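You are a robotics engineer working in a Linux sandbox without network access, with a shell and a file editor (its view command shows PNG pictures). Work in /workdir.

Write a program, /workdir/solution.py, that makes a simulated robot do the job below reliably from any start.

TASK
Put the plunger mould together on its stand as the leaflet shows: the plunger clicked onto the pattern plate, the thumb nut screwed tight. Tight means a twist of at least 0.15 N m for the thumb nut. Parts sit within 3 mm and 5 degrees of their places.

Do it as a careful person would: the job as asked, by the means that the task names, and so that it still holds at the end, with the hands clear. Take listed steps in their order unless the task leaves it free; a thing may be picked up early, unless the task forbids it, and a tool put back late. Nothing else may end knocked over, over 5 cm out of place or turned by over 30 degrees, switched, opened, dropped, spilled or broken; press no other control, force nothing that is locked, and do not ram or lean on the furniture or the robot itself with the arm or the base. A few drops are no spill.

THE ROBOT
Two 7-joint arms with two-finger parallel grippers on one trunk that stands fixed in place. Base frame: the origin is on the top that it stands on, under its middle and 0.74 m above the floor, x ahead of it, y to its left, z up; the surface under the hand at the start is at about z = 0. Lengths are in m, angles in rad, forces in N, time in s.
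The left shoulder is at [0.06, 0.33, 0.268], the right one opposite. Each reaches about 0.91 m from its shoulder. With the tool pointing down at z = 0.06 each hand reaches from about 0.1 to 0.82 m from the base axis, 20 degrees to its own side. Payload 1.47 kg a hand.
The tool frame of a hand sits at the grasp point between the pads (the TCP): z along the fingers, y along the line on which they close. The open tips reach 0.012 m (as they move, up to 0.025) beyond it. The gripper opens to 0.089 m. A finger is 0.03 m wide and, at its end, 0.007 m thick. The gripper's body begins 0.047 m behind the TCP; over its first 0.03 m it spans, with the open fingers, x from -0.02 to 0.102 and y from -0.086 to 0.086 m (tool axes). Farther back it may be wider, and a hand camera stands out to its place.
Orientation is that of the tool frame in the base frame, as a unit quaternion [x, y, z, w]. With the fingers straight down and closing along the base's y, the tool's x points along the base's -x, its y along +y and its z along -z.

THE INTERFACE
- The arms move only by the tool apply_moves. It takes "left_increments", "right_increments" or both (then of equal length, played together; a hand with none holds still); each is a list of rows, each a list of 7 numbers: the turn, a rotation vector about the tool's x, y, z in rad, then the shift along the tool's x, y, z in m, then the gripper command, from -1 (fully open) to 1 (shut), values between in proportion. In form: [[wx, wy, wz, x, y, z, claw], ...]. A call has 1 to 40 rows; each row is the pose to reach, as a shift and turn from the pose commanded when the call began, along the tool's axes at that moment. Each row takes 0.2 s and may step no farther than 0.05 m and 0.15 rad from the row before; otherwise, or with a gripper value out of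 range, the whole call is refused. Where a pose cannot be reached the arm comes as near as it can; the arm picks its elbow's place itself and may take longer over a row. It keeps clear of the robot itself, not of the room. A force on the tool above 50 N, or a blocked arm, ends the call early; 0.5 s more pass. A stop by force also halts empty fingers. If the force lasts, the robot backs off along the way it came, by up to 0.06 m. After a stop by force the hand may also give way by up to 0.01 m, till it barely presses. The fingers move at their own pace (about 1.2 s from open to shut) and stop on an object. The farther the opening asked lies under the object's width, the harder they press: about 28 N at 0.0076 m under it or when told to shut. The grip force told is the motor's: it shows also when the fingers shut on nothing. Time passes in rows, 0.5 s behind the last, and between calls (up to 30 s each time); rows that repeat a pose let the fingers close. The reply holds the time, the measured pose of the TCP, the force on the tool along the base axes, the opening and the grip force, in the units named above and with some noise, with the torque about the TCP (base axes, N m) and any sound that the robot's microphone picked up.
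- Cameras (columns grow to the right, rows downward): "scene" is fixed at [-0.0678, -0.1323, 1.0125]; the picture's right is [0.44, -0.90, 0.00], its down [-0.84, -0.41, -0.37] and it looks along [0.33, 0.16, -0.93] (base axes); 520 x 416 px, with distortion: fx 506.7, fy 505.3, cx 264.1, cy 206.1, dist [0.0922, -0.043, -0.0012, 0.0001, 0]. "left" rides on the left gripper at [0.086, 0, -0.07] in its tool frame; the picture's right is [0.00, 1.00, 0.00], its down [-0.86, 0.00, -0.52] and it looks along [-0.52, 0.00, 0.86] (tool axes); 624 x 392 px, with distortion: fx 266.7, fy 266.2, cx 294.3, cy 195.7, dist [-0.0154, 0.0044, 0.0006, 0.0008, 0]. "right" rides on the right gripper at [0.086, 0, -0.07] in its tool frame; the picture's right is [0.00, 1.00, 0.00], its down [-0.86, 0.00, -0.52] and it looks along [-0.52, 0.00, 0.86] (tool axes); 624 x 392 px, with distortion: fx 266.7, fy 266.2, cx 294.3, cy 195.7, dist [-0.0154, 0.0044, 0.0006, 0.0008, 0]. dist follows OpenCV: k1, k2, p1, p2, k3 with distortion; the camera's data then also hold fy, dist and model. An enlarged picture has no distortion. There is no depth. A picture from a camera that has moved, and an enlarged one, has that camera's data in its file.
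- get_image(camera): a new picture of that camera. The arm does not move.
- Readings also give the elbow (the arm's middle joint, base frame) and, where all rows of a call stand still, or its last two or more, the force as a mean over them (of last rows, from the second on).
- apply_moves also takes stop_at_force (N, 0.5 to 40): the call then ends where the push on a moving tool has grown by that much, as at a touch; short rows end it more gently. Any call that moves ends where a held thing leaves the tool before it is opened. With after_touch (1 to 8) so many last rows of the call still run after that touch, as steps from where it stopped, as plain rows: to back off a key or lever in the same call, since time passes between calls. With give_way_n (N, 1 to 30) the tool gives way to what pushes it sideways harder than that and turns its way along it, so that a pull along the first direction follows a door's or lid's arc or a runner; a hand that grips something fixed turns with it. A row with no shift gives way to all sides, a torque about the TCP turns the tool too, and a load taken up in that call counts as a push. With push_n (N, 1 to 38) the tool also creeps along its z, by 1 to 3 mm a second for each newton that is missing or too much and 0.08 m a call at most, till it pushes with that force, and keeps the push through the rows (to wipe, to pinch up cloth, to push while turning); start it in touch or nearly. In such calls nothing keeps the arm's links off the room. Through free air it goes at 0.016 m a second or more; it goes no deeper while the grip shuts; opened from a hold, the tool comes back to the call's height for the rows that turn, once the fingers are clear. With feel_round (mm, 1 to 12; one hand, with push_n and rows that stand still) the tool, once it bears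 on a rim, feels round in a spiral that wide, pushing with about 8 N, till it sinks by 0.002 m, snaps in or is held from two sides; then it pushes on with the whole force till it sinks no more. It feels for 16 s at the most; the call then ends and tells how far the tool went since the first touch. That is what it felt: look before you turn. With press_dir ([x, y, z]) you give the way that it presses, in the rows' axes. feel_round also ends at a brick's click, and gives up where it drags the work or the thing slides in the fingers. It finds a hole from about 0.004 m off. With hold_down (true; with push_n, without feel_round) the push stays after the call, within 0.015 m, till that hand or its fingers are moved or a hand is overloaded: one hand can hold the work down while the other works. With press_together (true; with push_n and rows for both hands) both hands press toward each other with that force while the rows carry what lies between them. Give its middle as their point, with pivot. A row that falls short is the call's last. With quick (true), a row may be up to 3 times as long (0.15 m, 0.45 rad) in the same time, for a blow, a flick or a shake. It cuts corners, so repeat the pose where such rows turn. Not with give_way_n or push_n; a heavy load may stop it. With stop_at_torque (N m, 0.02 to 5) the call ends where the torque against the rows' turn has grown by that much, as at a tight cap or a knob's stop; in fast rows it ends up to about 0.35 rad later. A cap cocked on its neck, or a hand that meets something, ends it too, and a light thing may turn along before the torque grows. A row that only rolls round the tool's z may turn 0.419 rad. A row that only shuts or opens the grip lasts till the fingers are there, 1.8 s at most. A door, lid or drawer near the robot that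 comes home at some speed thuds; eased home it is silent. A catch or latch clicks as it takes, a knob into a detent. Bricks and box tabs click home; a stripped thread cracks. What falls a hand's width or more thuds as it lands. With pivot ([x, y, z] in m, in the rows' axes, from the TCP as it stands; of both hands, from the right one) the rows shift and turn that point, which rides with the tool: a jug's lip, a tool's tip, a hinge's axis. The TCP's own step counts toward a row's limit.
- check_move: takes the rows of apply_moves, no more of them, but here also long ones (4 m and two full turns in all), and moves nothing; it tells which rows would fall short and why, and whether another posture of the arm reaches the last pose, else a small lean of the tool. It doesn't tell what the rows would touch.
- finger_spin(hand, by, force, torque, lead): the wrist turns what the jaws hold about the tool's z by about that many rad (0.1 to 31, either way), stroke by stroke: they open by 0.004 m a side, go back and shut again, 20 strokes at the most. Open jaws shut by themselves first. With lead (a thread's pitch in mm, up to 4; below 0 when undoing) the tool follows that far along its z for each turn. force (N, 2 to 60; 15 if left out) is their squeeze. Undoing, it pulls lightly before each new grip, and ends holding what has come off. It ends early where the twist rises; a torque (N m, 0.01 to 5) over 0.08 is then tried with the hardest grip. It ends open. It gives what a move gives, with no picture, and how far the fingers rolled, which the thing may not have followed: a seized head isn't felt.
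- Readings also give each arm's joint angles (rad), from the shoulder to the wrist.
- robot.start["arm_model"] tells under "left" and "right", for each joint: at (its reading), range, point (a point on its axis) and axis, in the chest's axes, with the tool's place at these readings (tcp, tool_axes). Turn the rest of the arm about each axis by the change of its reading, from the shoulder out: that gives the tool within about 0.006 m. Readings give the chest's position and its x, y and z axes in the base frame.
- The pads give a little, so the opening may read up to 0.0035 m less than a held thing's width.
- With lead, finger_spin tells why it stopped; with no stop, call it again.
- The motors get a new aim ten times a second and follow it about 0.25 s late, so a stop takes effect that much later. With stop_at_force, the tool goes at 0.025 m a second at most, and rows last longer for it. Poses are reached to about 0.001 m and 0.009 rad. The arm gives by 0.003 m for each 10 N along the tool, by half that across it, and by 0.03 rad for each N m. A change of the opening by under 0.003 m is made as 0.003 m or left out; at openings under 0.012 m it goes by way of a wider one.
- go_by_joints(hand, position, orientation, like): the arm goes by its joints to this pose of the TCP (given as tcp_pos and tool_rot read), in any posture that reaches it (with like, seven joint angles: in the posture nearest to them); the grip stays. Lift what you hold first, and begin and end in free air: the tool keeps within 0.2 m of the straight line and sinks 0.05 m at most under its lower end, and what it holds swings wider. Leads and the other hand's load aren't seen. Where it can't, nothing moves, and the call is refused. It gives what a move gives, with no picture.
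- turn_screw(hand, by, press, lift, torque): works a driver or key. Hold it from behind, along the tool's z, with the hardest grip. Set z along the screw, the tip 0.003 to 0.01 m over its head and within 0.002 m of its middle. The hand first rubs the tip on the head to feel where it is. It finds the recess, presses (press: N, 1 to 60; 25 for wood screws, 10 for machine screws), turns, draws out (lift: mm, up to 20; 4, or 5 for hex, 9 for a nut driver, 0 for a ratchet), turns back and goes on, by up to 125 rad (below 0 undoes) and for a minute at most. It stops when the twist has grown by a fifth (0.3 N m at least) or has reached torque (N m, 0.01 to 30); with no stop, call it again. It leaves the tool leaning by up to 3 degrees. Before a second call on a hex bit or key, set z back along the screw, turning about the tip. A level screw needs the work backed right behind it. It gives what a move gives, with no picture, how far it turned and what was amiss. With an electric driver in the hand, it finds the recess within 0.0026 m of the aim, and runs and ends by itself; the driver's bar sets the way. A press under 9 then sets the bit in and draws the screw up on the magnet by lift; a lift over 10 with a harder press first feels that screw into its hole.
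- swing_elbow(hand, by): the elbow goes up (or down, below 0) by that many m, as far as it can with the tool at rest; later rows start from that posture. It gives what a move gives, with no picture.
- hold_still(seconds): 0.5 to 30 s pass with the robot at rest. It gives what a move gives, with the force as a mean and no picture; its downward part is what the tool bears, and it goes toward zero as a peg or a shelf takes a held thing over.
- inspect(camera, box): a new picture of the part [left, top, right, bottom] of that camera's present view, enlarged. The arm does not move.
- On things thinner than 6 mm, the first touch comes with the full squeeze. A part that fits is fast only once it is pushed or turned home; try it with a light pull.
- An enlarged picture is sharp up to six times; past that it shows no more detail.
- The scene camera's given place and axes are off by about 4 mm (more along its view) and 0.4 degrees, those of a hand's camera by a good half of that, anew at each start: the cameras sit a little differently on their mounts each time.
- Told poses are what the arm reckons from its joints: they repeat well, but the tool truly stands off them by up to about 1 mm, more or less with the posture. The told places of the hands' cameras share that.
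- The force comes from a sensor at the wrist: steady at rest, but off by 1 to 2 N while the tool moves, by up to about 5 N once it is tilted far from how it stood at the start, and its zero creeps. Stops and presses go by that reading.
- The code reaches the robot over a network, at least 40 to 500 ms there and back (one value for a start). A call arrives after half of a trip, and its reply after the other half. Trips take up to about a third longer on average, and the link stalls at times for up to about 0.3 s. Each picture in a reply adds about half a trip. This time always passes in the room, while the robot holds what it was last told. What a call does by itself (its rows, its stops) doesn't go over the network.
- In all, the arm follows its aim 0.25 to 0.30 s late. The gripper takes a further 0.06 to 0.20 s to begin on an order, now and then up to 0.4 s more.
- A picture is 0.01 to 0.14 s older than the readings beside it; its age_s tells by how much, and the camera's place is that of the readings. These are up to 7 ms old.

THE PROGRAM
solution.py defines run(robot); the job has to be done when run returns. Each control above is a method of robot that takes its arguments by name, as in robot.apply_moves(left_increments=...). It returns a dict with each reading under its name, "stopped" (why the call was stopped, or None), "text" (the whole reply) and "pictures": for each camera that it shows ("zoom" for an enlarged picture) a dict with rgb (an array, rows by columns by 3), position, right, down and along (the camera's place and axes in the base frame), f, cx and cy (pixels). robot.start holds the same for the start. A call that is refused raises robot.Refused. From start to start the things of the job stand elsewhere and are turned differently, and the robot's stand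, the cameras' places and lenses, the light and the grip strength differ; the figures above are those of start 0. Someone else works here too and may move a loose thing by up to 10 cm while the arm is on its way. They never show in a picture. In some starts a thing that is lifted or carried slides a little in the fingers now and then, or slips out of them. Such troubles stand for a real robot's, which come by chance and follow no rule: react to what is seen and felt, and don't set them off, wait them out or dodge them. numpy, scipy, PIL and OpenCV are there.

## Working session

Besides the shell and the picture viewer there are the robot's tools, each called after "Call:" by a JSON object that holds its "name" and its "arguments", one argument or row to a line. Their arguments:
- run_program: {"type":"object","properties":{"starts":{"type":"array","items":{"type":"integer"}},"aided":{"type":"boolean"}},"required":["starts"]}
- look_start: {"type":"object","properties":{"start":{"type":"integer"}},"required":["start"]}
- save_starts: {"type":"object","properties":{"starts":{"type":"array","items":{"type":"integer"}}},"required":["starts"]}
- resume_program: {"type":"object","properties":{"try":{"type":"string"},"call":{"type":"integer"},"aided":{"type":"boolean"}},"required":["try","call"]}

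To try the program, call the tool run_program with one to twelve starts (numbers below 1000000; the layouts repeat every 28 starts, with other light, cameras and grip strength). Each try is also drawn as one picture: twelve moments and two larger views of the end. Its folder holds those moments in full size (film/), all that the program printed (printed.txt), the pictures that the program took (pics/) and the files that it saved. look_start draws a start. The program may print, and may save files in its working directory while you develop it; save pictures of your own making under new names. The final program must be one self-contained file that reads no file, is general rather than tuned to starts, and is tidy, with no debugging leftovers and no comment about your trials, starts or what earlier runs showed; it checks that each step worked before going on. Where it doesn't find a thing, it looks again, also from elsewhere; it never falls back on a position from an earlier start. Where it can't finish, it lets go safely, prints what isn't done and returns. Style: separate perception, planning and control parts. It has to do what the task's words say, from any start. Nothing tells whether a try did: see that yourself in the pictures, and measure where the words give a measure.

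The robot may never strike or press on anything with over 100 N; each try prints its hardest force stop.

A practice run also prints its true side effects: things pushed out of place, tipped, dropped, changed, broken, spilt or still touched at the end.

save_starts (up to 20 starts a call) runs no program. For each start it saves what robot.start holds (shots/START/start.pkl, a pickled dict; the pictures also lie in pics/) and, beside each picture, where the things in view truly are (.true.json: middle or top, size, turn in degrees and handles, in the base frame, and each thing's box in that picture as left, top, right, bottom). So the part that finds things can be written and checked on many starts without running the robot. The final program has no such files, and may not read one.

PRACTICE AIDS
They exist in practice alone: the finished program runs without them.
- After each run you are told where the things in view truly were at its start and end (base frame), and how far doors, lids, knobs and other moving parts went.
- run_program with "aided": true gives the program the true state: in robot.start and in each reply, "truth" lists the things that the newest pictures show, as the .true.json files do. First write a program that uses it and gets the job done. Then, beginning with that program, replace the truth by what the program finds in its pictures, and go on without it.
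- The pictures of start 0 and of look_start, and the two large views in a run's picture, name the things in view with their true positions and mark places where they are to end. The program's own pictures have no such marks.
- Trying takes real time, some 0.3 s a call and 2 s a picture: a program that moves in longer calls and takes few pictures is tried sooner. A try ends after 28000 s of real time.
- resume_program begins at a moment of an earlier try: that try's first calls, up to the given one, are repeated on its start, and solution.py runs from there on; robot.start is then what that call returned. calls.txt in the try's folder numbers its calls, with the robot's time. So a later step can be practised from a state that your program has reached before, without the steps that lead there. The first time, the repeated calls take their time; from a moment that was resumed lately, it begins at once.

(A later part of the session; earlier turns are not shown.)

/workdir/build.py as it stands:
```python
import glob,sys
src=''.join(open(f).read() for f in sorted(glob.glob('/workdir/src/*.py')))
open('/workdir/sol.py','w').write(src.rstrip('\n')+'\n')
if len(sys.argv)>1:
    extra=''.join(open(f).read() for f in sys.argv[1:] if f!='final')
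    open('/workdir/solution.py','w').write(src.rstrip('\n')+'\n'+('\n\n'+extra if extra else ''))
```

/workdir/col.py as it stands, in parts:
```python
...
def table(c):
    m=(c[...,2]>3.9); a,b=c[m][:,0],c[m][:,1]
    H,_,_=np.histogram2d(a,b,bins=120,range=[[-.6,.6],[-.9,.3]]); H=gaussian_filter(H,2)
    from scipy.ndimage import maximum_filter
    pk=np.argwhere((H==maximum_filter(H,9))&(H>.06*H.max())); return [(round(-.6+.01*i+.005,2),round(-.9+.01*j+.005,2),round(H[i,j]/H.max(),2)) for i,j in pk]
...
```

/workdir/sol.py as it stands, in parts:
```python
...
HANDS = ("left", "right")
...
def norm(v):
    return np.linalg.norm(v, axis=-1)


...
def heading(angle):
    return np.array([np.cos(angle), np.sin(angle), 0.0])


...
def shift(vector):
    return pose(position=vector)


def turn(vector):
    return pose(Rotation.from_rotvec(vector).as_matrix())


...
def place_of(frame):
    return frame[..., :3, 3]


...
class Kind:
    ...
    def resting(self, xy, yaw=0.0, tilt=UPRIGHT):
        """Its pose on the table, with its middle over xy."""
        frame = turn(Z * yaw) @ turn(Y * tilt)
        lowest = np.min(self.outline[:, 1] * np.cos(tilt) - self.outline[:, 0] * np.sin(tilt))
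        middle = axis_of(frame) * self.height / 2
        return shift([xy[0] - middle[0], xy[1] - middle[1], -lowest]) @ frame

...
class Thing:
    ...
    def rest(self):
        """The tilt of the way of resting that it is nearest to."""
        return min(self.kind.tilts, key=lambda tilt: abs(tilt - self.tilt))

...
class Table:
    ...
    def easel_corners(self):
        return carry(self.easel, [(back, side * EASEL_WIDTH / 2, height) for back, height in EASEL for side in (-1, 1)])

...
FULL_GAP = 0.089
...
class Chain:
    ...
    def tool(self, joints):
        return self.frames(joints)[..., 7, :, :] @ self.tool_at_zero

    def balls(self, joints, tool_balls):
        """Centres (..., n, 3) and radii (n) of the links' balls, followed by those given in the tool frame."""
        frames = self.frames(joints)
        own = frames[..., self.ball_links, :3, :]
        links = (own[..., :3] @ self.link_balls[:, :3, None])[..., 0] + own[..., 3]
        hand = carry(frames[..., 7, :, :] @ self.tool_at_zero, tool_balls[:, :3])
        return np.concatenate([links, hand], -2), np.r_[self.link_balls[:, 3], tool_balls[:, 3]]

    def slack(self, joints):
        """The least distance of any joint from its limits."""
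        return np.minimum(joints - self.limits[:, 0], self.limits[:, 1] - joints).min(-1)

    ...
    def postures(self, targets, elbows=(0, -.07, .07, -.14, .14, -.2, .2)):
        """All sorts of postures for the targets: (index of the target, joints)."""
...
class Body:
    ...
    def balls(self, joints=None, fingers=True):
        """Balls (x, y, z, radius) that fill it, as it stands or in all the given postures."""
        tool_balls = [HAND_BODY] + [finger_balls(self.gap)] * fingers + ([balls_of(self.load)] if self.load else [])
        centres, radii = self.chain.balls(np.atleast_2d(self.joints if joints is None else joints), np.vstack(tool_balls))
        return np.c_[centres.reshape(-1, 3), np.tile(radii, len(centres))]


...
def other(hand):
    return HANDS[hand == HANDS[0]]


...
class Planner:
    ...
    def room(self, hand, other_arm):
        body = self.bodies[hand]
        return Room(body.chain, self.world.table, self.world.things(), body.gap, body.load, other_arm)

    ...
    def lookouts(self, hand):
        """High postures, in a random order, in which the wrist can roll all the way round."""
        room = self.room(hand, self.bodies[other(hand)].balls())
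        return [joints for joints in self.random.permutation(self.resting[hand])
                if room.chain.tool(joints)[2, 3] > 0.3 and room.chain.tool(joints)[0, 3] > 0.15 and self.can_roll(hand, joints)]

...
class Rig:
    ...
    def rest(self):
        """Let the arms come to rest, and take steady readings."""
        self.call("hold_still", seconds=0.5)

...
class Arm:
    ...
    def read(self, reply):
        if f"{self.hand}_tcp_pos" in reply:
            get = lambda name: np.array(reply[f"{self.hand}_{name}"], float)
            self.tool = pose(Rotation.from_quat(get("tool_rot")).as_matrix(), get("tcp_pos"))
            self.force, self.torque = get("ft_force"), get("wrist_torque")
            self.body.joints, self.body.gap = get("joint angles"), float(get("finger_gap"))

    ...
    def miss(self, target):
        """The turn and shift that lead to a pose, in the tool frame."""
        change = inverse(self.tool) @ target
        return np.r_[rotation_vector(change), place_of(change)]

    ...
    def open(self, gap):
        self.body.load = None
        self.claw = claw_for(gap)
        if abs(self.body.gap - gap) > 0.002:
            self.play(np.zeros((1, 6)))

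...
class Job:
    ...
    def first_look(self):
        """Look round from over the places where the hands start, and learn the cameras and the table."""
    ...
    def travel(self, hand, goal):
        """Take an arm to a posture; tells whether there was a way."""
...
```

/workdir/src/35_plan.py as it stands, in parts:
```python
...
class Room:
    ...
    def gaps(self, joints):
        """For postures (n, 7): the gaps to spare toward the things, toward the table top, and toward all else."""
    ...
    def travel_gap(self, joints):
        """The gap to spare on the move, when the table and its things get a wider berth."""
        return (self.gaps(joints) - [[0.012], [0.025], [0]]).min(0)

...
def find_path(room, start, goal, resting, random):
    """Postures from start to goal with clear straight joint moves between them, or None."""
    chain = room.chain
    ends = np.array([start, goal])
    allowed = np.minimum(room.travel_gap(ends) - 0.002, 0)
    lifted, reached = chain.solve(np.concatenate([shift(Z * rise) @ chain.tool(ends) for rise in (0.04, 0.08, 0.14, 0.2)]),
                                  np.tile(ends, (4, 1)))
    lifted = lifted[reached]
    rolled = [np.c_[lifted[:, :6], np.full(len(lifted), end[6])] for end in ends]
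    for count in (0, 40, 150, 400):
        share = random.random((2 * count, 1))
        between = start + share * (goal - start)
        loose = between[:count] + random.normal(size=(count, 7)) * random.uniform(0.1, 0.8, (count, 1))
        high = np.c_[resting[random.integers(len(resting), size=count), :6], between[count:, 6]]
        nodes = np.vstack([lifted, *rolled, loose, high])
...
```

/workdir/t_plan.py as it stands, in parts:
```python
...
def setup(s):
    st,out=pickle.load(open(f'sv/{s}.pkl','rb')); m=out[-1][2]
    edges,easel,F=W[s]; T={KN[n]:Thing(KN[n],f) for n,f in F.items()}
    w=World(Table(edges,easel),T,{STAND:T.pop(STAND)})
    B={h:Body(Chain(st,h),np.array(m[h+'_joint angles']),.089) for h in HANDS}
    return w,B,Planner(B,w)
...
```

View /workdir/start0/pics/000_scene.png

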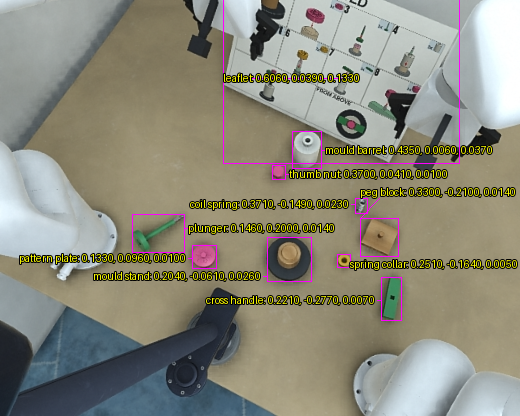

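```bash
cd /workdir && ls -la v pics | head -60; cut -c1-170 runs/018_start8/log.txt | grep -v " go_by" | sed -n 151,215p
```

```text
pics:
total 8
drwxr-xr-x 2 agent agent 4096 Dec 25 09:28 .
drwxr-xr-x 9 agent agent 4096 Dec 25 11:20 ..

v:
total 3756
drwxr-xr-x 2 agent agent    4096 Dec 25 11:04 .
drwxr-xr-x 9 agent agent    4096 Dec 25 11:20 ..
-rw-r--r-- 1 agent agent 2175381 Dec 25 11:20 a.png
-rw-r--r-- 1 agent agent 1647284 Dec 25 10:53 b.png
-rw-r--r-- 1 agent agent    2963 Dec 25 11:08 p1.txt
-rw-r--r-- 1 agent agent    3016 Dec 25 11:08 p2.txt
[237 338] l apply 1  p [200.1 -19.5  27.2] F [ 0.  -0.2 -0.1] T [ 2. -1.  1.] g 27.3
[238 339] l apply 2  p [199.5 -21.   58.2] F [ 0.  -0.3 -0.2] T [ 2. -1.  1.] g 27.3
[239 340] l apply 2  p [197.  -15.5  89.7] F [ 0.1 -0.2 -0.4] T [2. 0. 2.] g 27.3
[243 344] held thumb nut share 0.62 moved [-0.6  0.6 -1.7] tilt 0.3 err [-0.4  0.2 -0.3] truetilt 0
[244 344] mould collar share 0.88 moved [-0.4  0.1 -0. ] err [0.2 0.1 0. ]
[244 344] mould stand share 0.97 moved [-0.2  0.9 -0. ] err [-0.7  0.2  0. ]
[244 344] mould collar share 0.81 moved [-0.1  0.1 -0. ] err [0.1 0.1 0. ]
[245 344] mould plunger share 0.77 moved [ 0.7 -0.7  0. ] err [-0.2 -0.6 -0. ]
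[246 347] l apply 3  p [426.8 197.2 216.8] F [ 0.1 -0.1 -0.2] T [0. 0. 2.] g 27.3
[247 348] l apply 1  p [427.2 198.7 202.6] F [ 0.2 -0.1 -0.1] T [-1.  3.  1.] g 27.3
[248 350] l apply 10 {'stop_at_force': 3.0} p [427.3 198.9 191.2] F [-0.1  0.   0.7] T [-2.  2.  1.] g 27.3 stopped in row 8 (left hand): the force on the tool changed by
[249 352] l apply 5 {'push_n': 6} p [427.7 198.4 191.2] F [-0.9  1.   5.7] T [1. 8. 1.] g 27.3
[250 355] l apply 12 {'push_n': 6} p [428.1 198.3 190.8] F [-0.8  1.1  6.9] T [ 9. 11.  3.] g 27.3
[251 355] l apply 1  p [428.  198.2 190.8] F [-0.1  0.8  3.4] T [9. 1. 3.] g 27.3
[252 356] l apply 1  p [427.3 198.6 190.8] F [ 0.7 -0.4  2. ] T [-4. -6.  2.] g 27.3
[253 357] l apply 1  p [427.2 198.6 190.8] F [ 0.3 -0.4  0.7] T [-1. -5.  2.] g 27.3
[254 358] l apply 1  p [427.1 198.8 190.6] F [ 0.2 -0.1  0.1] T [0. 2. 1.] g 42.0
[255 359] l apply 2  p [427.1 198.9 227. ] F [ 0.  -0.2  0. ] T [2. 0. 1.] g 42.0
[257 360] height thumb nut share 0.69 moved [-1.6 -0.1  7.9] tilt 1.6 err [-1.9 -0.7  2.4] truetilt 0
[257 360] PLAN hold left 75 0.4 0.5 yaw -91 to -91
[264 370] mould thumb nut share 0.73 moved [0.6 0.7 0. ] err [ 0.3  0.1 -5.5]
[264 370] mould stand share 0.97 moved [ 0.  -0.9 -0. ] err [-0.1 -0.   0. ]
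[264 370] mould thumb nut share 0.73 moved [0.  0.3 0. ] err [ 0.4  0.3 -5.5]
[265 370] yaw handle share 0.96 moved [-1.   0.2 -1.9] tilt 0.1 err [-0.6  0.5 -1.9] truetilt 0 yawerr 0
[266 374] l apply 1  p [366.5 587.1 319.9] F [ 0.2 -0.2 -0.2] T [2. 2. 1.] g 39.3
[270 379] mould thumb nut share 0.79 moved [-0.3 -1.9  0. ] err [ 0.1 -1.5 -5.5]
[270 379] mould stand share 0.00 NONE
[270 379] mould thumb nut share 0.79 moved [-0.  -0.3  0. ] err [ 0.1 -1.9 -5.5]
[271 382] l apply 2  p [431.8 271.2 145.1] F [0.8 0.6 0.4] T [  4.   2. -10.] g 39.3
[272 384] l apply 8 {'stop_at_force': 3.0} p [429.7 241.3 144.9] F [0.9 0.4 0.4] T [  3.   3. -12.] g 39.3
[273 386] l apply 1  p [429.8 241.5 145. ] F [0.9 0.7 0.7] T [  5.   3. -13.] g 22.1
[275 386] mould thumb nut share 0.62 moved [-2.1  0.5  0. ] err [-2.  -1.1 -5.5]
[276 388] r apply 2  p [425.3 198.3 215.8] F [-0.2 -0.4  0.4] T [ 6. -2. -1.] g 42.0
[277 390] r apply 8 {'stop_at_force': 3.0} p [425.1 198.2 185.9] F [-0.2 -0.5 -0.1] T [ 8. -1. -1.] g 42.0
[278 392] r apply 3  p [424.9 198.2 186.4] F [-0.3  2.1  0.7] T [10.  2.  1.] g 26.9
[279 395] r apply 16 {'stop_at_torque': 0.08} p [425.7 199.  186.4] F [2.5 4.  2.1] T [21. -3.  2.] g 26.9
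[280 401] r apply 14  p [423.6 197.7 184.4] F [-0.5  2.1  0.5] T [8. 0. 1.] g 27.3
[281 405] r apply 16 {'stop_at_torque': 0.08} p [424.9 198.8 184.3] F [1.5 5.6 0.4] T [18.  3.  2.] g 27.3
[282 411] r apply 14  p [423.7 197.1 186. ] F [-0.3  2.2  0.6] T [11.  0.  1.] g 27.3
[283 415] r apply 16 {'stop_at_torque': 0.08} p [424.8 198.1 186. ] F [2.5 5.2 0.5] T [21. -6.  3.] g 27.3
[284 421] r apply 14  p [423.5 196.4 184.1] F [0.1 2.6 0.4] T [ 7.  3. -1.] g 27.3
[285 426] r apply 16 {'stop_at_torque': 0.08} p [424.6 198.  184.3] F [1.9 5.  0.7] T [15.  7.  2.] g 26.9
[286 432] r apply 14  p [424.5 196.7 184.9] F [-0.9  2.5  0.8] T [5. 3. 0.] g 26.9
[287 437] r apply 16 {'stop_at_torque': 0.08} p [425.3 198.  184.8] F [0.8 4.9 1.4] T [15. -1.  1.] g 26.9
[288 442] r apply 14  p [424.4 196.9 184.5] F [0.1 2.4 0.7] T [7. 2. 0.] g 26.5
[289 446] r apply 16 {'stop_at_torque': 0.08} p [425.2 198.1 184.5] F [2.  5.5 0.4] T [ 29. -10.   2.] g 26.0
[290 452] r apply 14  p [424.1 196.9 184.8] F [-0.2  2.5  0.8] T [ 7. -1.  1.] g 26.5
[291 456] r apply 16 {'stop_at_torque': 0.08} p [424.6 198.  184.8] F [2.2 4.5 0.9] T [22.  0.  2.] g 26.5
[292 463] r apply 14  p [424.5 196.9 185.2] F [0.  2.6 0.9] T [5. 0. 0.] g 26.5
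[293 467] r apply 16 {'stop_at_torque': 0.08} p [424.9 197.6 185.2] F [2.5 4.6 0.6] T [20. -4.  2.] g 26.5
[294 472] r apply 14  p [424.1 197.  184.2] F [ 0.   2.8 -0.1] T [11.  2.  1.] g 26.5
[295 476] r apply 16 {'stop_at_torque': 0.08} p [424.4 197.6 184.1] F [1.8 5.1 0. ] T [20.  2.  2.] g 26.5
[296 482] r apply 14  p [424.8 196.9 186.2] F [0.1 2.7 1.1] T [10.  2.  1.] g 26.5
[297 486] r apply 16 {'stop_at_torque': 0.08} p [425.4 197.8 186.1] F [1.  4.2 2.6] T [24. 11.  2.] g 26.5
[298 491] r apply 14  p [424.4 197.5 183.9] F [-0.1  2.3  0.8] T [8. 1. 1.] g 26.5
[299 495] r apply 16 {'stop_at_torque': 0.08} p [425.  198.1 183.6] F [2.  4.9 1.3] T [17.  9.  3.] g 26.5
[300 500] r apply 14  p [424.3 197.  185.7] F [0.3 2.6 0.6] T [8. 5. 2.] g 26.9
[301 504] r apply 16 {'stop_at_torque': 0.08} p [425.1 198.  185.6] F [1.9 4.6 0.8] T [18. 10.  2.] g 26.5
[302 510] r apply 14  p [424.  197.2 183.9] F [0.  2.3 0.4] T [9. 3. 1.] g 26.5
[303 514] r apply 16 {'stop_at_torque': 0.08} p [425.  197.9 183.8] F [ 2.   4.9 -0.2] T [17. -4.  3.] g 26.5
[304 519] r apply 14  p [424.3 197.  185.2] F [0.2 2.8 0.2] T [9. 2. 0.] g 26.9
[305 523] r apply 16 {'stop_at_torque': 0.08} p [425. 198. 185.] F [1.2 4.8 1. ] T [20. 14.  2.] g 26.5
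[306 529] r apply 14  p [424.4 196.7 185.4] F [0.2 3.3 0.6] T [7. 0. 0.] g 26.9
[307 532] r apply 16 {'stop_at_torque': 0.08} p [425.  197.8 185.3] F [2.2 4.7 1.4] T [16.  8.  3.] g 26.9
[308 538] r apply 14  p [424.5 197.3 185.2] F [0.  2.3 0. ] T [7. 4. 0.] g 26.9
```

```bash
cd /workdir && ls runs | head -40; ls runs/001*/pics | head; cut -c1-170 runs/018_start8/log.txt | grep -v " go_by" | tail -32
```

```text
003_start0
004_start0
005_start0
006_start0
007_start0
008_start0
009_start0
010_start0
011_start0
012_start13
013_start21
013_start25
013_start3
014_start0
014_start1
014_start10
014_start11
014_start12
014_start2
014_start4
014_start5
014_start6
014_start7
014_start8
014_start9
015_start13
015_start14
015_start15
015_start16
015_start17
015_start18
015_start19
015_start20
015_start22
015_start23
015_start24
015_start26
016_start27
016_start31
017_start0
[523 809] r apply 1  p [424.8 197.8 185.6] F [1.4 1.2 0.2] T [ 6.  6. 18.] g 26.5
[524 810] twist 0.1 -1.1199393695755329 [ 0.  -0.  -0.2] [-0.6 -0.7  0.4]
[525 811] r apply 1  p [424.9 197.6 185.7] F [1.1 1.9 0.1] T [ 6.  6. 18.] g 26.5
[526 812] twist 0.1 -1.1487810189279113 [ 0.  -0.  -0.2] [-0.2 -0.8  0.5]
[527 813] r apply 1  p [425.  197.9 185.6] F [0.7 0.9 0.1] T [ 4.  8. 17.] g 26.5
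[528 814] twist 0.1 -1.1793117837481963 [ 0.1 -0.  -0.2] [-0.3 -0.3  0.4]
[529 815] r apply 1  p [424.9 197.9 185.6] F [0.9 0.7 0. ] T [ 1.  6. 19.] g 26.5
[530 816] twist 0.1 -1.2081595901644564 [ 0.  -0.  -0.2] [-0.4 -0.3  0.5]
[531 816] r apply 1  p [424.9 197.5 185.7] F [1.4 1.9 0. ] T [ 5.  8. 19.] g 26.5
[532 818] twist 0.1 -1.2370004243230888 [ 0.  -0.  -0.2] [-0.3 -0.9  0.2]
[533 818] r apply 1  p [424.9 197.8 185.6] F [1.2 1.1 0.1] T [-1.  7. 18.] g 26.5
[534 819] twist 0.11 -1.2742001314639877 [ 0.  -0.  -0.2] [-0.5 -0.5  0.3]
[535 820] r apply 1  p [424.8 197.9 185.6] F [1.9 1.  0.2] T [ 0.  8. 21.] g 26.5
[536 821] twist 0.11 -1.3014038734891262 [ 0.  -0.  -0.2] [-0.6 -0.3  0.3]
[537 822] r apply 1  p [424.8 197.6 185.7] F [1.5 1.7 0.1] T [ 3.  3. 22.] g 26.5
[538 823] twist 0.11 -1.3285976785200577 [ 0.  -0.  -0.2] [-0.8 -0.8  0.3]
[539 824] r apply 1  p [424.9 197.8 185.6] F [ 1.7  1.  -0.1] T [-2.  9. 20.] g 26.5
[540 825] twist 0.1 -1.3570127082591714 [ 0.  -0.  -0.2] [-0.9 -0.4  0.4]
[541 826] r apply 1  p [424.9 197.5 185.7] F [1.3 2.  0.3] T [ 4.  2. 20.] g 26.5
[542 826] twist 0.11 -1.385439389294928 [ 0.  -0.  -0.2] [-0.8 -0.8  0.4]
[543 827] r apply 1  p [424.7 197.6 185.6] F [1.3 0.7 0.1] T [ 4.  0. 31.] g 26.5
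[544 828] twist 0.27 -1.4138652306822002 [ 0.  -0.  -0.4] [-0.5 -0.6  0.3]
[545 830] r apply 1  p [424.9 197.7 185.6] F [0.1 0.1 0.3] T [-1.  3. -1.] g 42.4
[546 830] r apply 2  p [424.7 197.9 215.9] F [ 0.1 -0.2 -0.3] T [ 3.  3. -1.] g 42.4
[547 833] r apply 11  p [421.8 197.8 246.8] F [ 0.3 -0.2 -0.2] T [2. 5. 0.] g 42.4
[548 835] l apply 1  p [428.7 239.9 144.8] F [0.4 0.6 0.4] T [ 3.  0. -4.] g 39.9
[549 836] l apply 2  p [432.3 271.6 145.6] F [0.6 0.5 0.5] T [ 4.  2. -8.] g 39.9
[550 837] l apply 2  p [429.2 307.6 160. ] F [0.3 0.5 0.2] T [ 1.  1. -4.] g 39.9
[551 837] mould thumb nut share 0.81 moved [ 0.9 -0.   0. ] err [-0.1 -0.1  0.5]
[551 837] mould stand share 0.75 moved [ 0.3  1.6 -0. ] err [0.8 0.7 0. ]
[551 837] mould thumb nut share 0.81 moved [-0.  0.  0.] err [-0.1 -0.   0.5]
[552 837] height thumb nut share 0.77 moved [2.2 0.1 3.6] tilt 1.3 err [2.1 0.  4.1] truetilt 0ls: cannot access 'runs/001*/pics': No such file or directory
```

```bash
cd /workdir && for d in 003 004 005 006; do echo $d $(ls runs/${d}_start0/pics | head -30); done
```

```text
003 000_left.json 000_left.png 000_right.json 000_right.png 000_scene.json 000_scene.png 001_zoom.json 001_zoom.png 002_zoom.json 002_zoom.png 003_zoom.json 003_zoom.png 004_zoom.json 004_zoom.png 005_zoom.json 005_zoom.png 006_zoom.json 006_zoom.png 007_zoom.json 007_zoom.png 008_zoom.json 008_zoom.png 012_zoom.json 012_zoom.png 013_zoom.json 013_zoom.png 014_zoom.json 014_zoom.png 015_zoom.json 015_zoom.png
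004 000_left.json 000_left.png 000_right.json 000_right.png 000_scene.json 000_scene.png 006_right.json 006_right.png 007_scene.json 007_scene.png 009_right.json 009_right.png 010_scene.json 010_scene.png 012_right.json 012_right.png 013_scene.json 013_scene.png 015_right.json 015_right.png 016_scene.json 016_scene.png
005 000_left.json 000_left.png 000_right.json 000_right.png 000_scene.json 000_scene.png 006_right.json 006_right.png 007_zoom.json 007_zoom.png 012_right.json 012_right.png 013_zoom.json 013_zoom.png 018_right.json 018_right.png 019_zoom.json 019_zoom.png 024_right.json 024_right.png 025_zoom.json 025_zoom.png 030_right.json 030_right.png 032_zoom.json 032_zoom.png 037_right.json 037_right.png 038_zoom.json 038_zoom.png
006 000_left.json 000_left.png 000_right.json 000_right.png 000_scene.json 000_scene.png 010_right.json 010_right.png 011_zoom.json 011_zoom.png 018_right.json 018_right.png 019_zoom.json 019_zoom.png 021_scene.json 021_scene.png 027_right.json 027_right.png 028_zoom.json 028_zoom.png 033_right.json 033_right.png 034_zoom.json 034_zoom.png
```

```bash
cd /workdir && python - <<'E'
import cv2,glob,numpy as np
fs=sorted(glob.glob('runs/003_start0/pics/*_zoom.png'))
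ims=[cv2.resize(cv2.imread(f),(312,220)) for f in fs[:16]]
ims+=[ims[0]*0]*(-len(ims)%4)
cv2.imwrite('v/a.png',np.vstack([np.hstack(ims[i:i+4]) for i in range(0,len(ims),4)]))
print(fs)
E
```

```text
['runs/003_start0/pics/001_zoom.png', 'runs/003_start0/pics/002_zoom.png', 'runs/003_start0/pics/003_zoom.png', 'runs/003_start0/pics/004_zoom.png', 'runs/003_start0/pics/005_zoom.png', 'runs/003_start0/pics/006_zoom.png', 'runs/003_start0/pics/007_zoom.png', 'runs/003_start0/pics/008_zoom.png', 'runs/003_start0/pics/012_zoom.png', 'runs/003_start0/pics/013_zoom.png', 'runs/003_start0/pics/014_zoom.png', 'runs/003_start0/pics/015_zoom.png']
```

View /workdir/v/a.png

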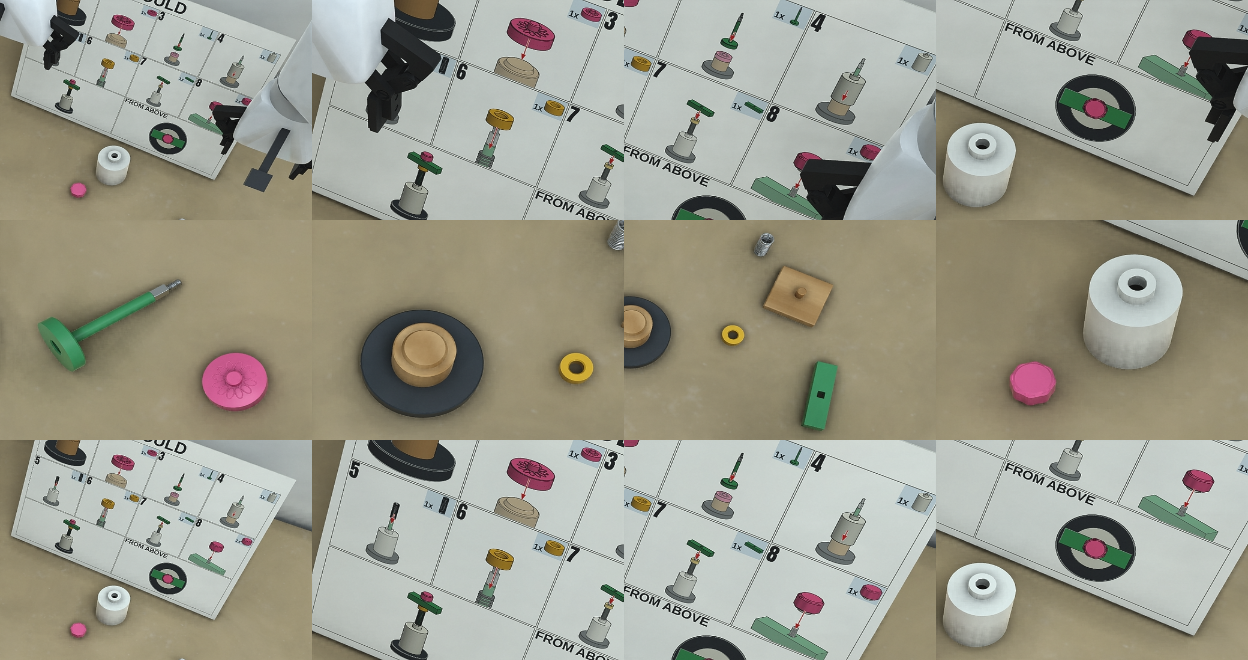

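```bash
cd /workdir && for s in 0 2 6 14; do echo == $s; grep -n -B3 -E "TROUBLE|REFUSED" runs/018_start$s/log.txt | cut -c1-260 | head -36; done
```

```text
== 0
64-[75 130] r apply 1  p [243.2  76.3  70.1] F [0.2 0.1 0. ] T [0. 2. 1.] g 10.1
65-[76 131] r apply 2  p [243.1  76.2  99.8] F [-0.1  0.2 -0.4] T [-3. -1.  1.] g 10.1
66-[77 133] r apply 4  p [238.9  79.1 180. ] F [-0.1  0.1  0.1] T [-4. -2.  1.] g 0.0 heard: thud stopped in row 4 (right hand): the held thing left the tool; the commanded pose is now the measured one
67:[77 133] TROUBLE the plunger slipped out of the fingers
--
82-[98 168] r go_by 0  p [ 416.4 -200.4  359.5] F [0.1 0.2 0. ] T [-3.  3.  1.] g 88.9 dq 0.08
83-[100 171] r go_by 0  p [ 416.1 -200.2  360.2] F [0.1 0.1 0.1] T [-2.  2.  2.] g 88.9 dq 0.09
84-[101 173] r go_by 0  p [ 416.1 -200.   360. ] F [0.  0.2 0.1] T [-2.  1.  0.] g 88.9 dq 0.10
85:[102 173] TROUBLE no hand can take the plunger
--
103-[126 220] r go_by 0  p [366.  -72.3 320.1] F [0.  0.1 0. ] T [-2.  1.  1.] g 88.9 dq 0.09
104-[128 222] r go_by 0  p [365.9 -71.7 320.5] F [ 0.1  0.1 -0.1] T [-2.  4.  1.] g 88.9 dq 0.09
105-[129 224] r go_by 0  p [366.1 -71.9 320.1] F [0.1 0.  0.2] T [-1.  1.  1.] g 88.9 dq 0.11
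106:[130 224] TROUBLE no hand can take the plunger
== 2
15-[22 53] r go_by 0  p [180.9 286.9  86.3] F [0.8 0.4 0.3] T [-7. 10.  4.] g 62.8 dq 0.03
16-[24 54] resting pattern plate share 0.83 moved [-0.6 -0.9  0. ] tilt 0.2 err [-0.9  0.2 -0.3] truetilt 0
17-[25 56] r apply 2  p [169.2 297.   70.2] F [ 0.4  0.  -0.2] T [0. 7. 2.] g 62.8 right hand out of reach, approached as far as the arm can: row 2 (row 2: the arm would meet the robot's body; short by 0.015 m and 0.0 rad)
18:[25 56] TROUBLE the right arm falls short of a pose
--
39-[53 125] r go_by 0  p [181.1 285.9  86.9] F [ 0.5 -0.4 -0.3] T [6. 9. 1.] g 62.8 dq 0.04
40-[55 126] resting pattern plate share 0.81 moved [-0.9 -0.3 -0.1] tilt 0.1 err [-0.5  0.5 -0.4] truetilt 0
41-[56 127] r apply 2  p [169.7 296.6  70.5] F [ 0.7 -0.3  0.1] T [ 2. 10.  3.] g 62.8 right hand out of reach, approached as far as the arm can: row 2 (row 2: the arm would meet the robot's body; short by 0.016 m and 0.0 rad)
42:[56 127] TROUBLE the right arm falls short of a pose
--
69-[90 204] r go_by 0  p [179.9 285.2  86.4] F [ 0.5 -0.1 -0.1] T [1. 9. 3.] g 62.8 dq 0.01
70-[92 205] resting pattern plate share 0.81 moved [-0.8  0.  -0.2] tilt 0.1 err [-0.8  0.3 -0.5] truetilt 0
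71-[93 208] r apply 2  p [169.  297.4  69. ] F [ 0.5 -0.4 -0.1] T [4. 8. 1.] g 62.8 right hand out of reach, approached as far as the arm can: row 2 (row 2: the arm would meet the robot's body; short by 0.015 m and 0.0 rad)
72:[93 208] TROUBLE the right arm falls short of a pose
== 6
210-[219 340] r apply 1  p [394.6 279.9 191.3] F [-0.8  0.2  2.3] T [20. 12.  1.] g 27.4 head pan, tilt: [0.642, 1.058]
211-[220 342] r apply 1  p [393.7 279.  190. ] F [-0.1 -0.2  0.2] T [ 1. -4.  1.] g 42.9 head pan, tilt: [0.642, 1.058]
212-[221 343] r apply 2  p [393.9 277.7 216.9] F [ 0.1 -0.2 -0.1] T [3. 1. 1.] g 42.9 right hand out of reach, approached as far as the arm can: row 2 (row 2: the arm is stretched; short by 0.01 m and 0.0 rad) head pan, tilt: [0.642, 1.058]
213:[221 343] TROUBLE the right arm falls short of a pose
214-[222 344] l apply 1  p [289.6 522.4 319.6] F [-0.1  0.  -0.2] T [ 0. -1.  0.] g 88.8 head pan, tilt: [0.642, 1.058]
215-[223 347] l go_by 0  p [301.9 479.  356. ] F [0.  0.1 0.1] T [0. 1. 0.] g 88.8 dq 0.00 head pan, tilt: [0.642, 1.058]
216-[224 350] l go_by 0  p [323.6 428.9 369.8] F [0.2 0.  0.2] T [3. 4. 0.] g 88.8 dq 0.00 head pan, tilt: [0.642, 1.058]
217:[225 350] TROUBLE the robot refused a call: it found no way there; nothing moved
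218:[225 350] REFUSED go_by_joints the robot refused a call: it found no way there; nothing moved
--
233-[246 385] r go_by 0  p [ 341.8 -228.1  449.9] F [-0.1 -0.1  0.1] T [ 1. -1.  1.] g 88.8 dq 0.07 head pan, tilt: [0.642, 1.058]
234-[248 387] r go_by 0  p [ 341.6 -228.   449.9] F [ 0.  -0.3 -0.1] T [3. 1. 1.] g 88.8 dq 0.00 head pan, tilt: [0.642, 1.058]
235-[249 389] r go_by 0  p [ 341.7 -227.3  449.7] F [ 0.4 -0.3  0.2] T [3. 6. 1.] g 88.8 dq 0.10 head pan, tilt: [0.642, 1.058]
236:[250 389] TROUBLE the thumb nut is not in sight
== 14
150-[161 271] height collar share 0.93 moved [-1.4 -0.1 -2.4] tilt 0.9 err [-1.3  0.8 -2.4] truetilt 0
151-[161 271] PLAN handle left 0 2.4 0.1 final
152-[162 275] l go_by 0  p [ 208.7 -264.8  171.2] F [-0.2 -0.1 -0.1] T [ 1. -3.  0.] g 39.5 dq 0.04
153:[163 275] TROUBLE the robot refused a call: it found no way there; nothing moved
154:[163 275] REFUSED go_by_joints the robot refused a call: it found no way there; nothing moved
--
172-[188 319] l apply 1  p [461.2 -17.  359.7] F [-0.2  0.3 -0.3] T [-5. -4.  1.] g 38.0
173-[189 322] l go_by 0  p [359.2 -19.4  93.5] F [-0.5 -0.5 -0.1] T [ 4. -6. -3.] g 38.0 dq 0.00
174-[190 324] l go_by 0  p [ 319.  -198.3   82. ] F [-0.7 -0.3  0.3] T [ 3. -9. -2.] g 38.0 dq 0.01
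175:[191 324] TROUBLE the robot refused a call: it found no way there; nothing moved
176:[191 324] REFUSED go_by_joints the robot refused a call: it found no way there; nothing moved
--
195-[217 370] l apply 1  p [279.4 329.6 319.7] F [-0.5 -0.1 -0.1] T [ 2. -8.  0.] g 37.7
196-[218 373] l go_by 0  p [417.6 167.7 360.6] F [-0.1  0.1  0. ] T [-2.  0. -1.] g 37.7 dq 0.01
197-[219 374] l go_by 0  p [ 428.4 -115.4  275.8] F [-0.2  0.4  0. ] T [-6. -3.  1.] g 37.7 dq 0.03
198:[220 374] TROUBLE the robot refused a call: it found no way there; nothing moved
199:[220 374] REFUSED go_by_joints the robot refused a call: it found no way there; nothing moved
```

```bash
cd /workdir && cat > probe.py <<'E'
import pickle
def run(robot):
    job=Job(robot); job.first_look(); P=job.planner; rnd=np.random.default_rng(1); out=[]
    def probe(arm,lines):
        rows=[arm.miss(p) for p in lines]
        first=[r for r in np.linspace(0,rows[0],5)[1:-1]]
        try: t=robot.check_move(**{arm.hand+'_increments':[[*map(float,r),arm.claw] for r in first+rows]})['text']
        except robot.Refused as e: t='REFUSED '+str(e)
        out.append(dict(hand=arm.hand,joints={h:a.body.joints for h,a in job.arms.items()},gaps={h:a.body.gap for h,a in job.arms.items()},poses=np.array(lines),text=t,skip=len(first)))
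    for hand in HANDS:
        arm=job.arms[hand]; o=job.arms[other(hand)]; s=1 if hand=='left' else -1
        arm.open(0.04)
        # the other arm turned away
        far=min(P.resting[o.hand],key=lambda q: norm(place_of(o.body.chain.tool(q))-(0.2,-s*0.6,0.32)))
        job.travel(o.hand,far)
        for name,centre,stand in (('otherfoot',o.body.chain.foot,(0.3,-s*0.15,0.25)),('mast',np.zeros(3),(0.28,s*0.02,0.25)),('ownfoot',arm.body.chain.foot,(0.33,s*0.3,0.25))):
            for yaw0 in (0,2.1,-2.1):
                T=shift(stand)@turn(Z*yaw0)@turn(Y*np.pi)
                _,Q=arm.body.chain.postures(T[None]); Q=Q[arm.body.chain.slack(Q)>.3]
                if not len(Q) or not job.travel(hand,Q[0]): continue
                job.rig.rest()
                for k in range(14):
                    b0=np.arctan2(*(np.array(stand)-centre)[1::-1]); d=heading(b0+rnd.uniform(-.7,.7))
                    R=turn(heading(rnd.uniform(0,6.3))*rnd.choice([0,0,.3,.7]))@turn(Z*(yaw0+rnd.uniform(-1,1)))@turn(Y*np.pi)
                    z=rnd.choice([.025,.025,.06,.19])
                    probe(arm,[shift(centre+d*r+Z*z)@R for r in np.arange(0.27,0.03,-0.007)]); out[-1]['name']=name
        arm.open(FULL_GAP)
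        job.travel(hand,job.lookouts[hand])
    # hand against hand
    for hand in HANDS:
        arm=job.arms[hand]; o=job.arms[other(hand)]; s=1 if hand=='left' else -1
        job.travel(hand,job.lookouts[hand]); arm.open(0.04); o.open(0.04)
        for T in (shift((0.33,-s*0.05,0.25))@turn(Y*np.pi),shift((0.33,-s*0.05,0.25))@turn(X*s*1.3)@turn(Z*s*np.pi/2)@turn(Y*np.pi)):
            _,Q=o.body.chain.postures(T[None]); Q=Q[o.body.chain.slack(Q)>.3]
            job.travel(hand,min(P.resting[hand],key=lambda q: norm(place_of(arm.body.chain.tool(q))-(0.35,s*0.3,0.32))))
            if not len(Q) or not job.travel(o.hand,Q[0]): continue
            job.rig.rest()
            for k in range(30):
                d=heading(s*np.pi/2+rnd.uniform(-1.2,1.2))
                R=turn(heading(rnd.uniform(0,6.3))*rnd.choice([0,0,.3]))@turn(Z*rnd.uniform(-1.5,1.5))@arm.tool; R[:3,3]=0
                z=rnd.uniform(-.03,.12)
                probe(arm,[shift(place_of(o.tool)+d*r+Z*z)@R for r in np.arange(0.25,0.0,-0.007)]); out[-1]['name']='hand'
        job.travel(o.hand,job.lookouts[o.hand])
    pickle.dump((robot.start,out),open('probe.pkl','wb'))
    for o in out[:3]: print(o['text'][:700])
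E
python build.py probe.py
```

```text
(no output)
```

Call:
{"name": "run_program", "arguments": {
  "starts": [0]
}}

```text
start 0: the program crashed; ended at 158 s after 188 calls; force stops 1, the hardest at 50 N; side effects: none; picture: runs/019_start0/film.png
truly, at the start (base frame, m): mould stand middle [0.204, -0.061, 0.026], turned -71.0 degrees; pattern plate middle [0.133, 0.096, 0.01], turned 44.0 degrees; mould barrel middle [0.435, 0.006, 0.037], turned -175.0 degrees; coil spring middle [0.371, -0.149, 0.023], turned -141.0 degrees; spring collar middle [0.251, -0.164, 0.005], turned 29.0 degrees; cross handle middle [0.221, -0.277, 0.007], turned -170.0 degrees; plunger middle [0.146, 0.2, 0.014], turned -114.0 degrees; thumb nut middle [0.37, 0.041, 0.01], turned 131.0 degrees; peg block middle [0.33, -0.21, 0.014], turned -90.0 degrees; leaflet middle [0.606, 0.039, 0.133], turned -93.0 degrees
truly, at the end (base frame, m): mould stand middle [0.204, -0.061, 0.026], turned -71.0 degrees; pattern plate middle [0.133, 0.096, 0.01], turned 44.0 degrees; mould barrel middle [0.435, 0.006, 0.037], turned -175.0 degrees; coil spring middle [0.371, -0.149, 0.023], turned -141.0 degrees; spring collar middle [0.251, -0.164, 0.005], turned 29.0 degrees; cross handle middle [0.221, -0.277, 0.007], turned -170.0 degrees; plunger middle [0.146, 0.2, 0.014], turned -114.0 degrees; thumb nut middle [0.37, 0.041, 0.01], turned 131.0 degrees
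Traceback (most recent call last):
  File "solution.py", line 1932, in run
    job.travel(o.hand,far)
    ~~~~~~~~~~^^^^^^^^^^^^
  File "solution.py", line 1619, in travel
    self.arms[hand].follow(path)
    ~~~~~~~~~~~~~~~~~~~~~~^^^^^^
  File "solution.py", line 1527, in follow
    self.checked(self.rig.call("go_by_joints", hand=self.hand, position=place_of(tool).tolist(), like=joints.tolist(),
    ~~~~~~~~~~~~^^^^^^^^^^^^^^^^^^^^^^^^^^^^^^^^^^^^^^^^^^^^^^^^^^^^^^^^^^^^^^^^^^^^^^^^^^^^^^^^^^^^^^^^^^^^^^^^^^^^^^
  File "solution.py", line 1463, in checked
    raise Trouble(f"the {self.hand} arm was stopped: {reply['stopped']}")
<run_path>.Trouble: the left arm was stopped: stopped (left hand): the force on the tool passed its limit at 50 N (the readings are from after the stop); the commanded pose is now the measured one
```

View /workdir/runs/019_start0/film.png

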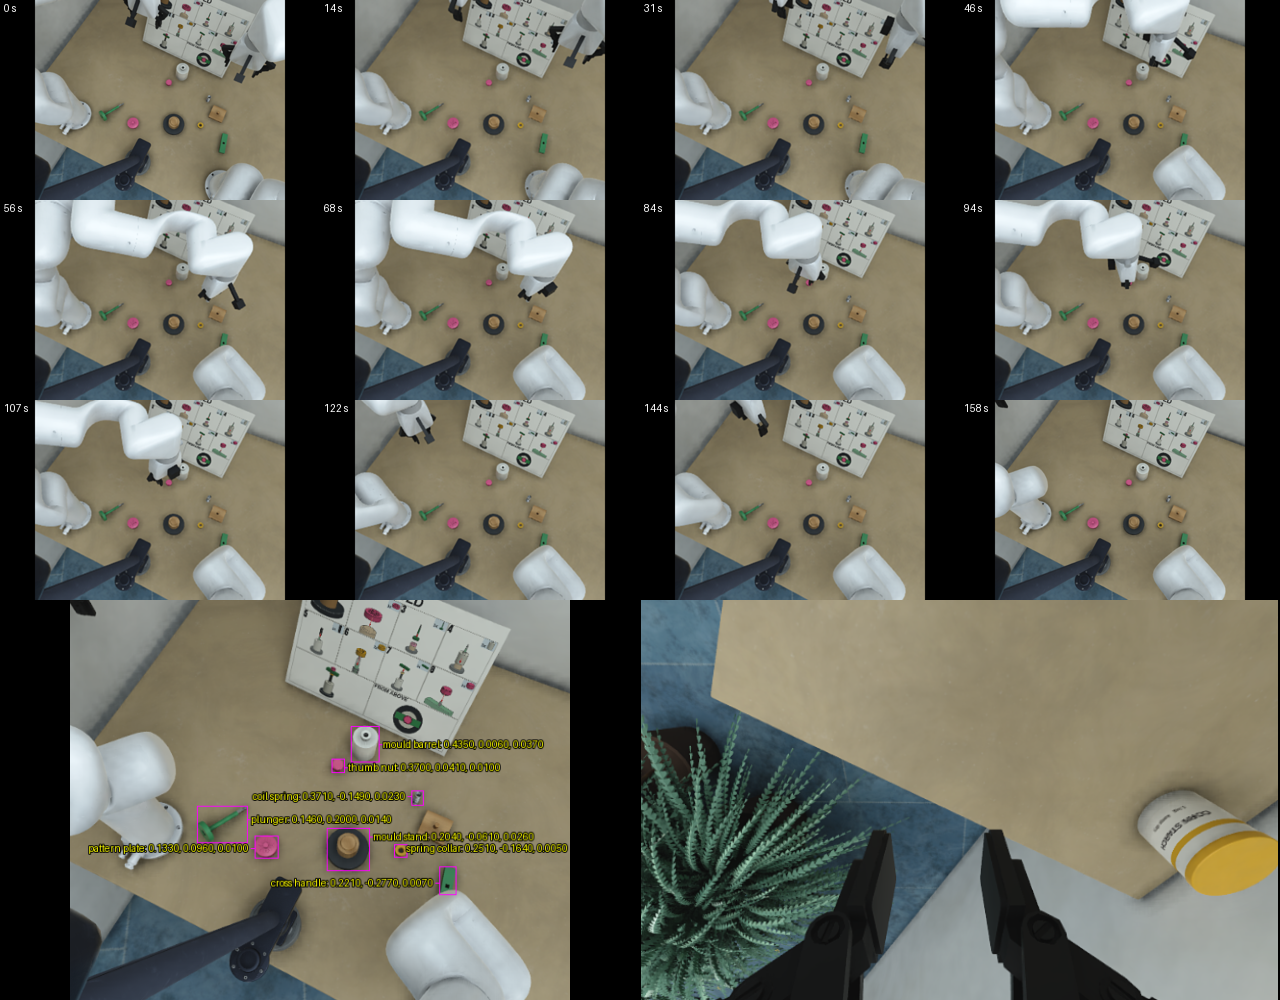

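```bash
cd /workdir && tail -5 runs/019_start0/calls.txt | cut -c1-420; python - <<'E'
from t_plan import *
w,B,P=setup(0); print(w.table.edges); print(w.table.easel_corners())
E
```

```text
184 148.8 s go_by_joints
185 150.5 s apply_moves
186 153.1 s go_by_joints
187 155.7 s go_by_joints
188 158.0 s go_by_joints
((array([0., 1., 0.]), np.float64(0.5649999999999624), np.True_), (array([-1.,  0.,  0.]), np.float64(0.05999999999999945), np.False_), (array([-0., -1.,  0.]), np.float64(0.7250000000000101), np.False_), (array([ 1., -0.,  0.]), np.float64(0.7900000000000014), np.True_))
[[ 0.502 -0.167  0.   ]
 [ 0.52   0.253  0.   ]
 [ 0.636 -0.173  0.265]
 [ 0.653  0.247  0.265]
 [ 0.642 -0.173  0.265]
 [ 0.659  0.247  0.265]
 [ 0.695 -0.175  0.   ]
 [ 0.712  0.245  0.   ]]
```

```bash
cd /workdir && python - <<'E'
import re
p='src/35_plan.py'; s=open(p).read()
s=s.replace("""    ends = np.array([start, goal])
    allowed""","""    ends = np.array([start, goal])
    if room.gaps(ends[1:]).min() < -0.002:
        return None
    allowed""")
open(p,'w').write(s)
p='probe.py'; s=open(p).read()
s=s.replace("far=min(P.resting[o.hand],key=","far=min(P.resting[o.hand][P.room(o.hand,arm.body.balls()).travel_gap(P.resting[o.hand])>.02],key=")
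s=s.replace("min(P.resting[hand],key=","min(P.resting[hand][P.room(hand,o.body.balls()).travel_gap(P.resting[hand])>.02],key=")
open(p,'w').write(s)
E
python build.py probe.py
```

```text
(no output)
```

Call:
{"name": "run_program", "arguments": {
  "starts": [0]
}}

```text
start 0: the program ran to its end; ended at 362 s after 486 calls; force stops 0; side effects: none; picture: runs/020_start0/film.png
truly, at the start (base frame, m): mould stand middle [0.204, -0.061, 0.026], turned -71.0 degrees; pattern plate middle [0.133, 0.096, 0.01], turned 44.0 degrees; mould barrel middle [0.435, 0.006, 0.037], turned -175.0 degrees; coil spring middle [0.371, -0.149, 0.023], turned -141.0 degrees; spring collar middle [0.251, -0.164, 0.005], turned 29.0 degrees; cross handle middle [0.221, -0.277, 0.007], turned -170.0 degrees; plunger middle [0.146, 0.2, 0.014], turned -114.0 degrees; thumb nut middle [0.37, 0.041, 0.01], turned 131.0 degrees; peg block middle [0.33, -0.21, 0.014], turned -90.0 degrees; leaflet middle [0.606, 0.039, 0.133], turned -93.0 degrees
truly, at the end (base frame, m): mould stand middle [0.204, -0.061, 0.026], turned -71.0 degrees; pattern plate middle [0.133, 0.096, 0.01], turned 44.0 degrees; mould barrel middle [0.435, 0.006, 0.037], turned -175.0 degrees; coil spring middle [0.371, -0.149, 0.023], turned -141.0 degrees; spring collar middle [0.251, -0.164, 0.005], turned 29.0 degrees; cross handle middle [0.221, -0.277, 0.007], turned -170.0 degrees; plunger middle [0.146, 0.2, 0.014], turned -114.0 degrees; thumb nut middle [0.37, 0.041, 0.01], turned 131.0 degrees; peg block middle [0.33, -0.21, 0.014], turned -90.0 degrees; leaflet middle [0.606, 0.039, 0.133], turned -93.0 degrees; sealed corn starch tub middle [0.65, -0.55, 0.064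], turned -90.0 degrees
left hand would fall short: row 18, 19, 20, 21, 22, 23, 24, 25, 26, 27, 28, 29, 30, 31, 32, 33, 34, 35, 36, 37, 38 (row 18: the arm would meet the robot's body; short by 0.005 m and 0.0 rad; no clear posture reaches the last pose from here)
left hand would fall short: row 13, 14, 15, 16, 17, 18, 19, 20, 21, 22, 23, 24, 25, 26, 27, 28, 29, 30, 31, 32, 33, 34, 35, 36, 37, 38 (row 13: the arm would meet the other arm; short by 0.008 m and 0.0 rad; no clear posture reaches the last pose from here)
left hand would fall short: row 8, 9, 10, 11, 12, 13, 14, 15, 16, 17, 18, 19, 20, 21, 22, 23, 24, 25, 26, 27, 28, 29, 30, 31, 32, 33, 34, 35, 36, 37, 38 (row 8: the arm is stretched; short by 0.008 m and 0.0 rad; no clear posture reaches the last pose from here)
```

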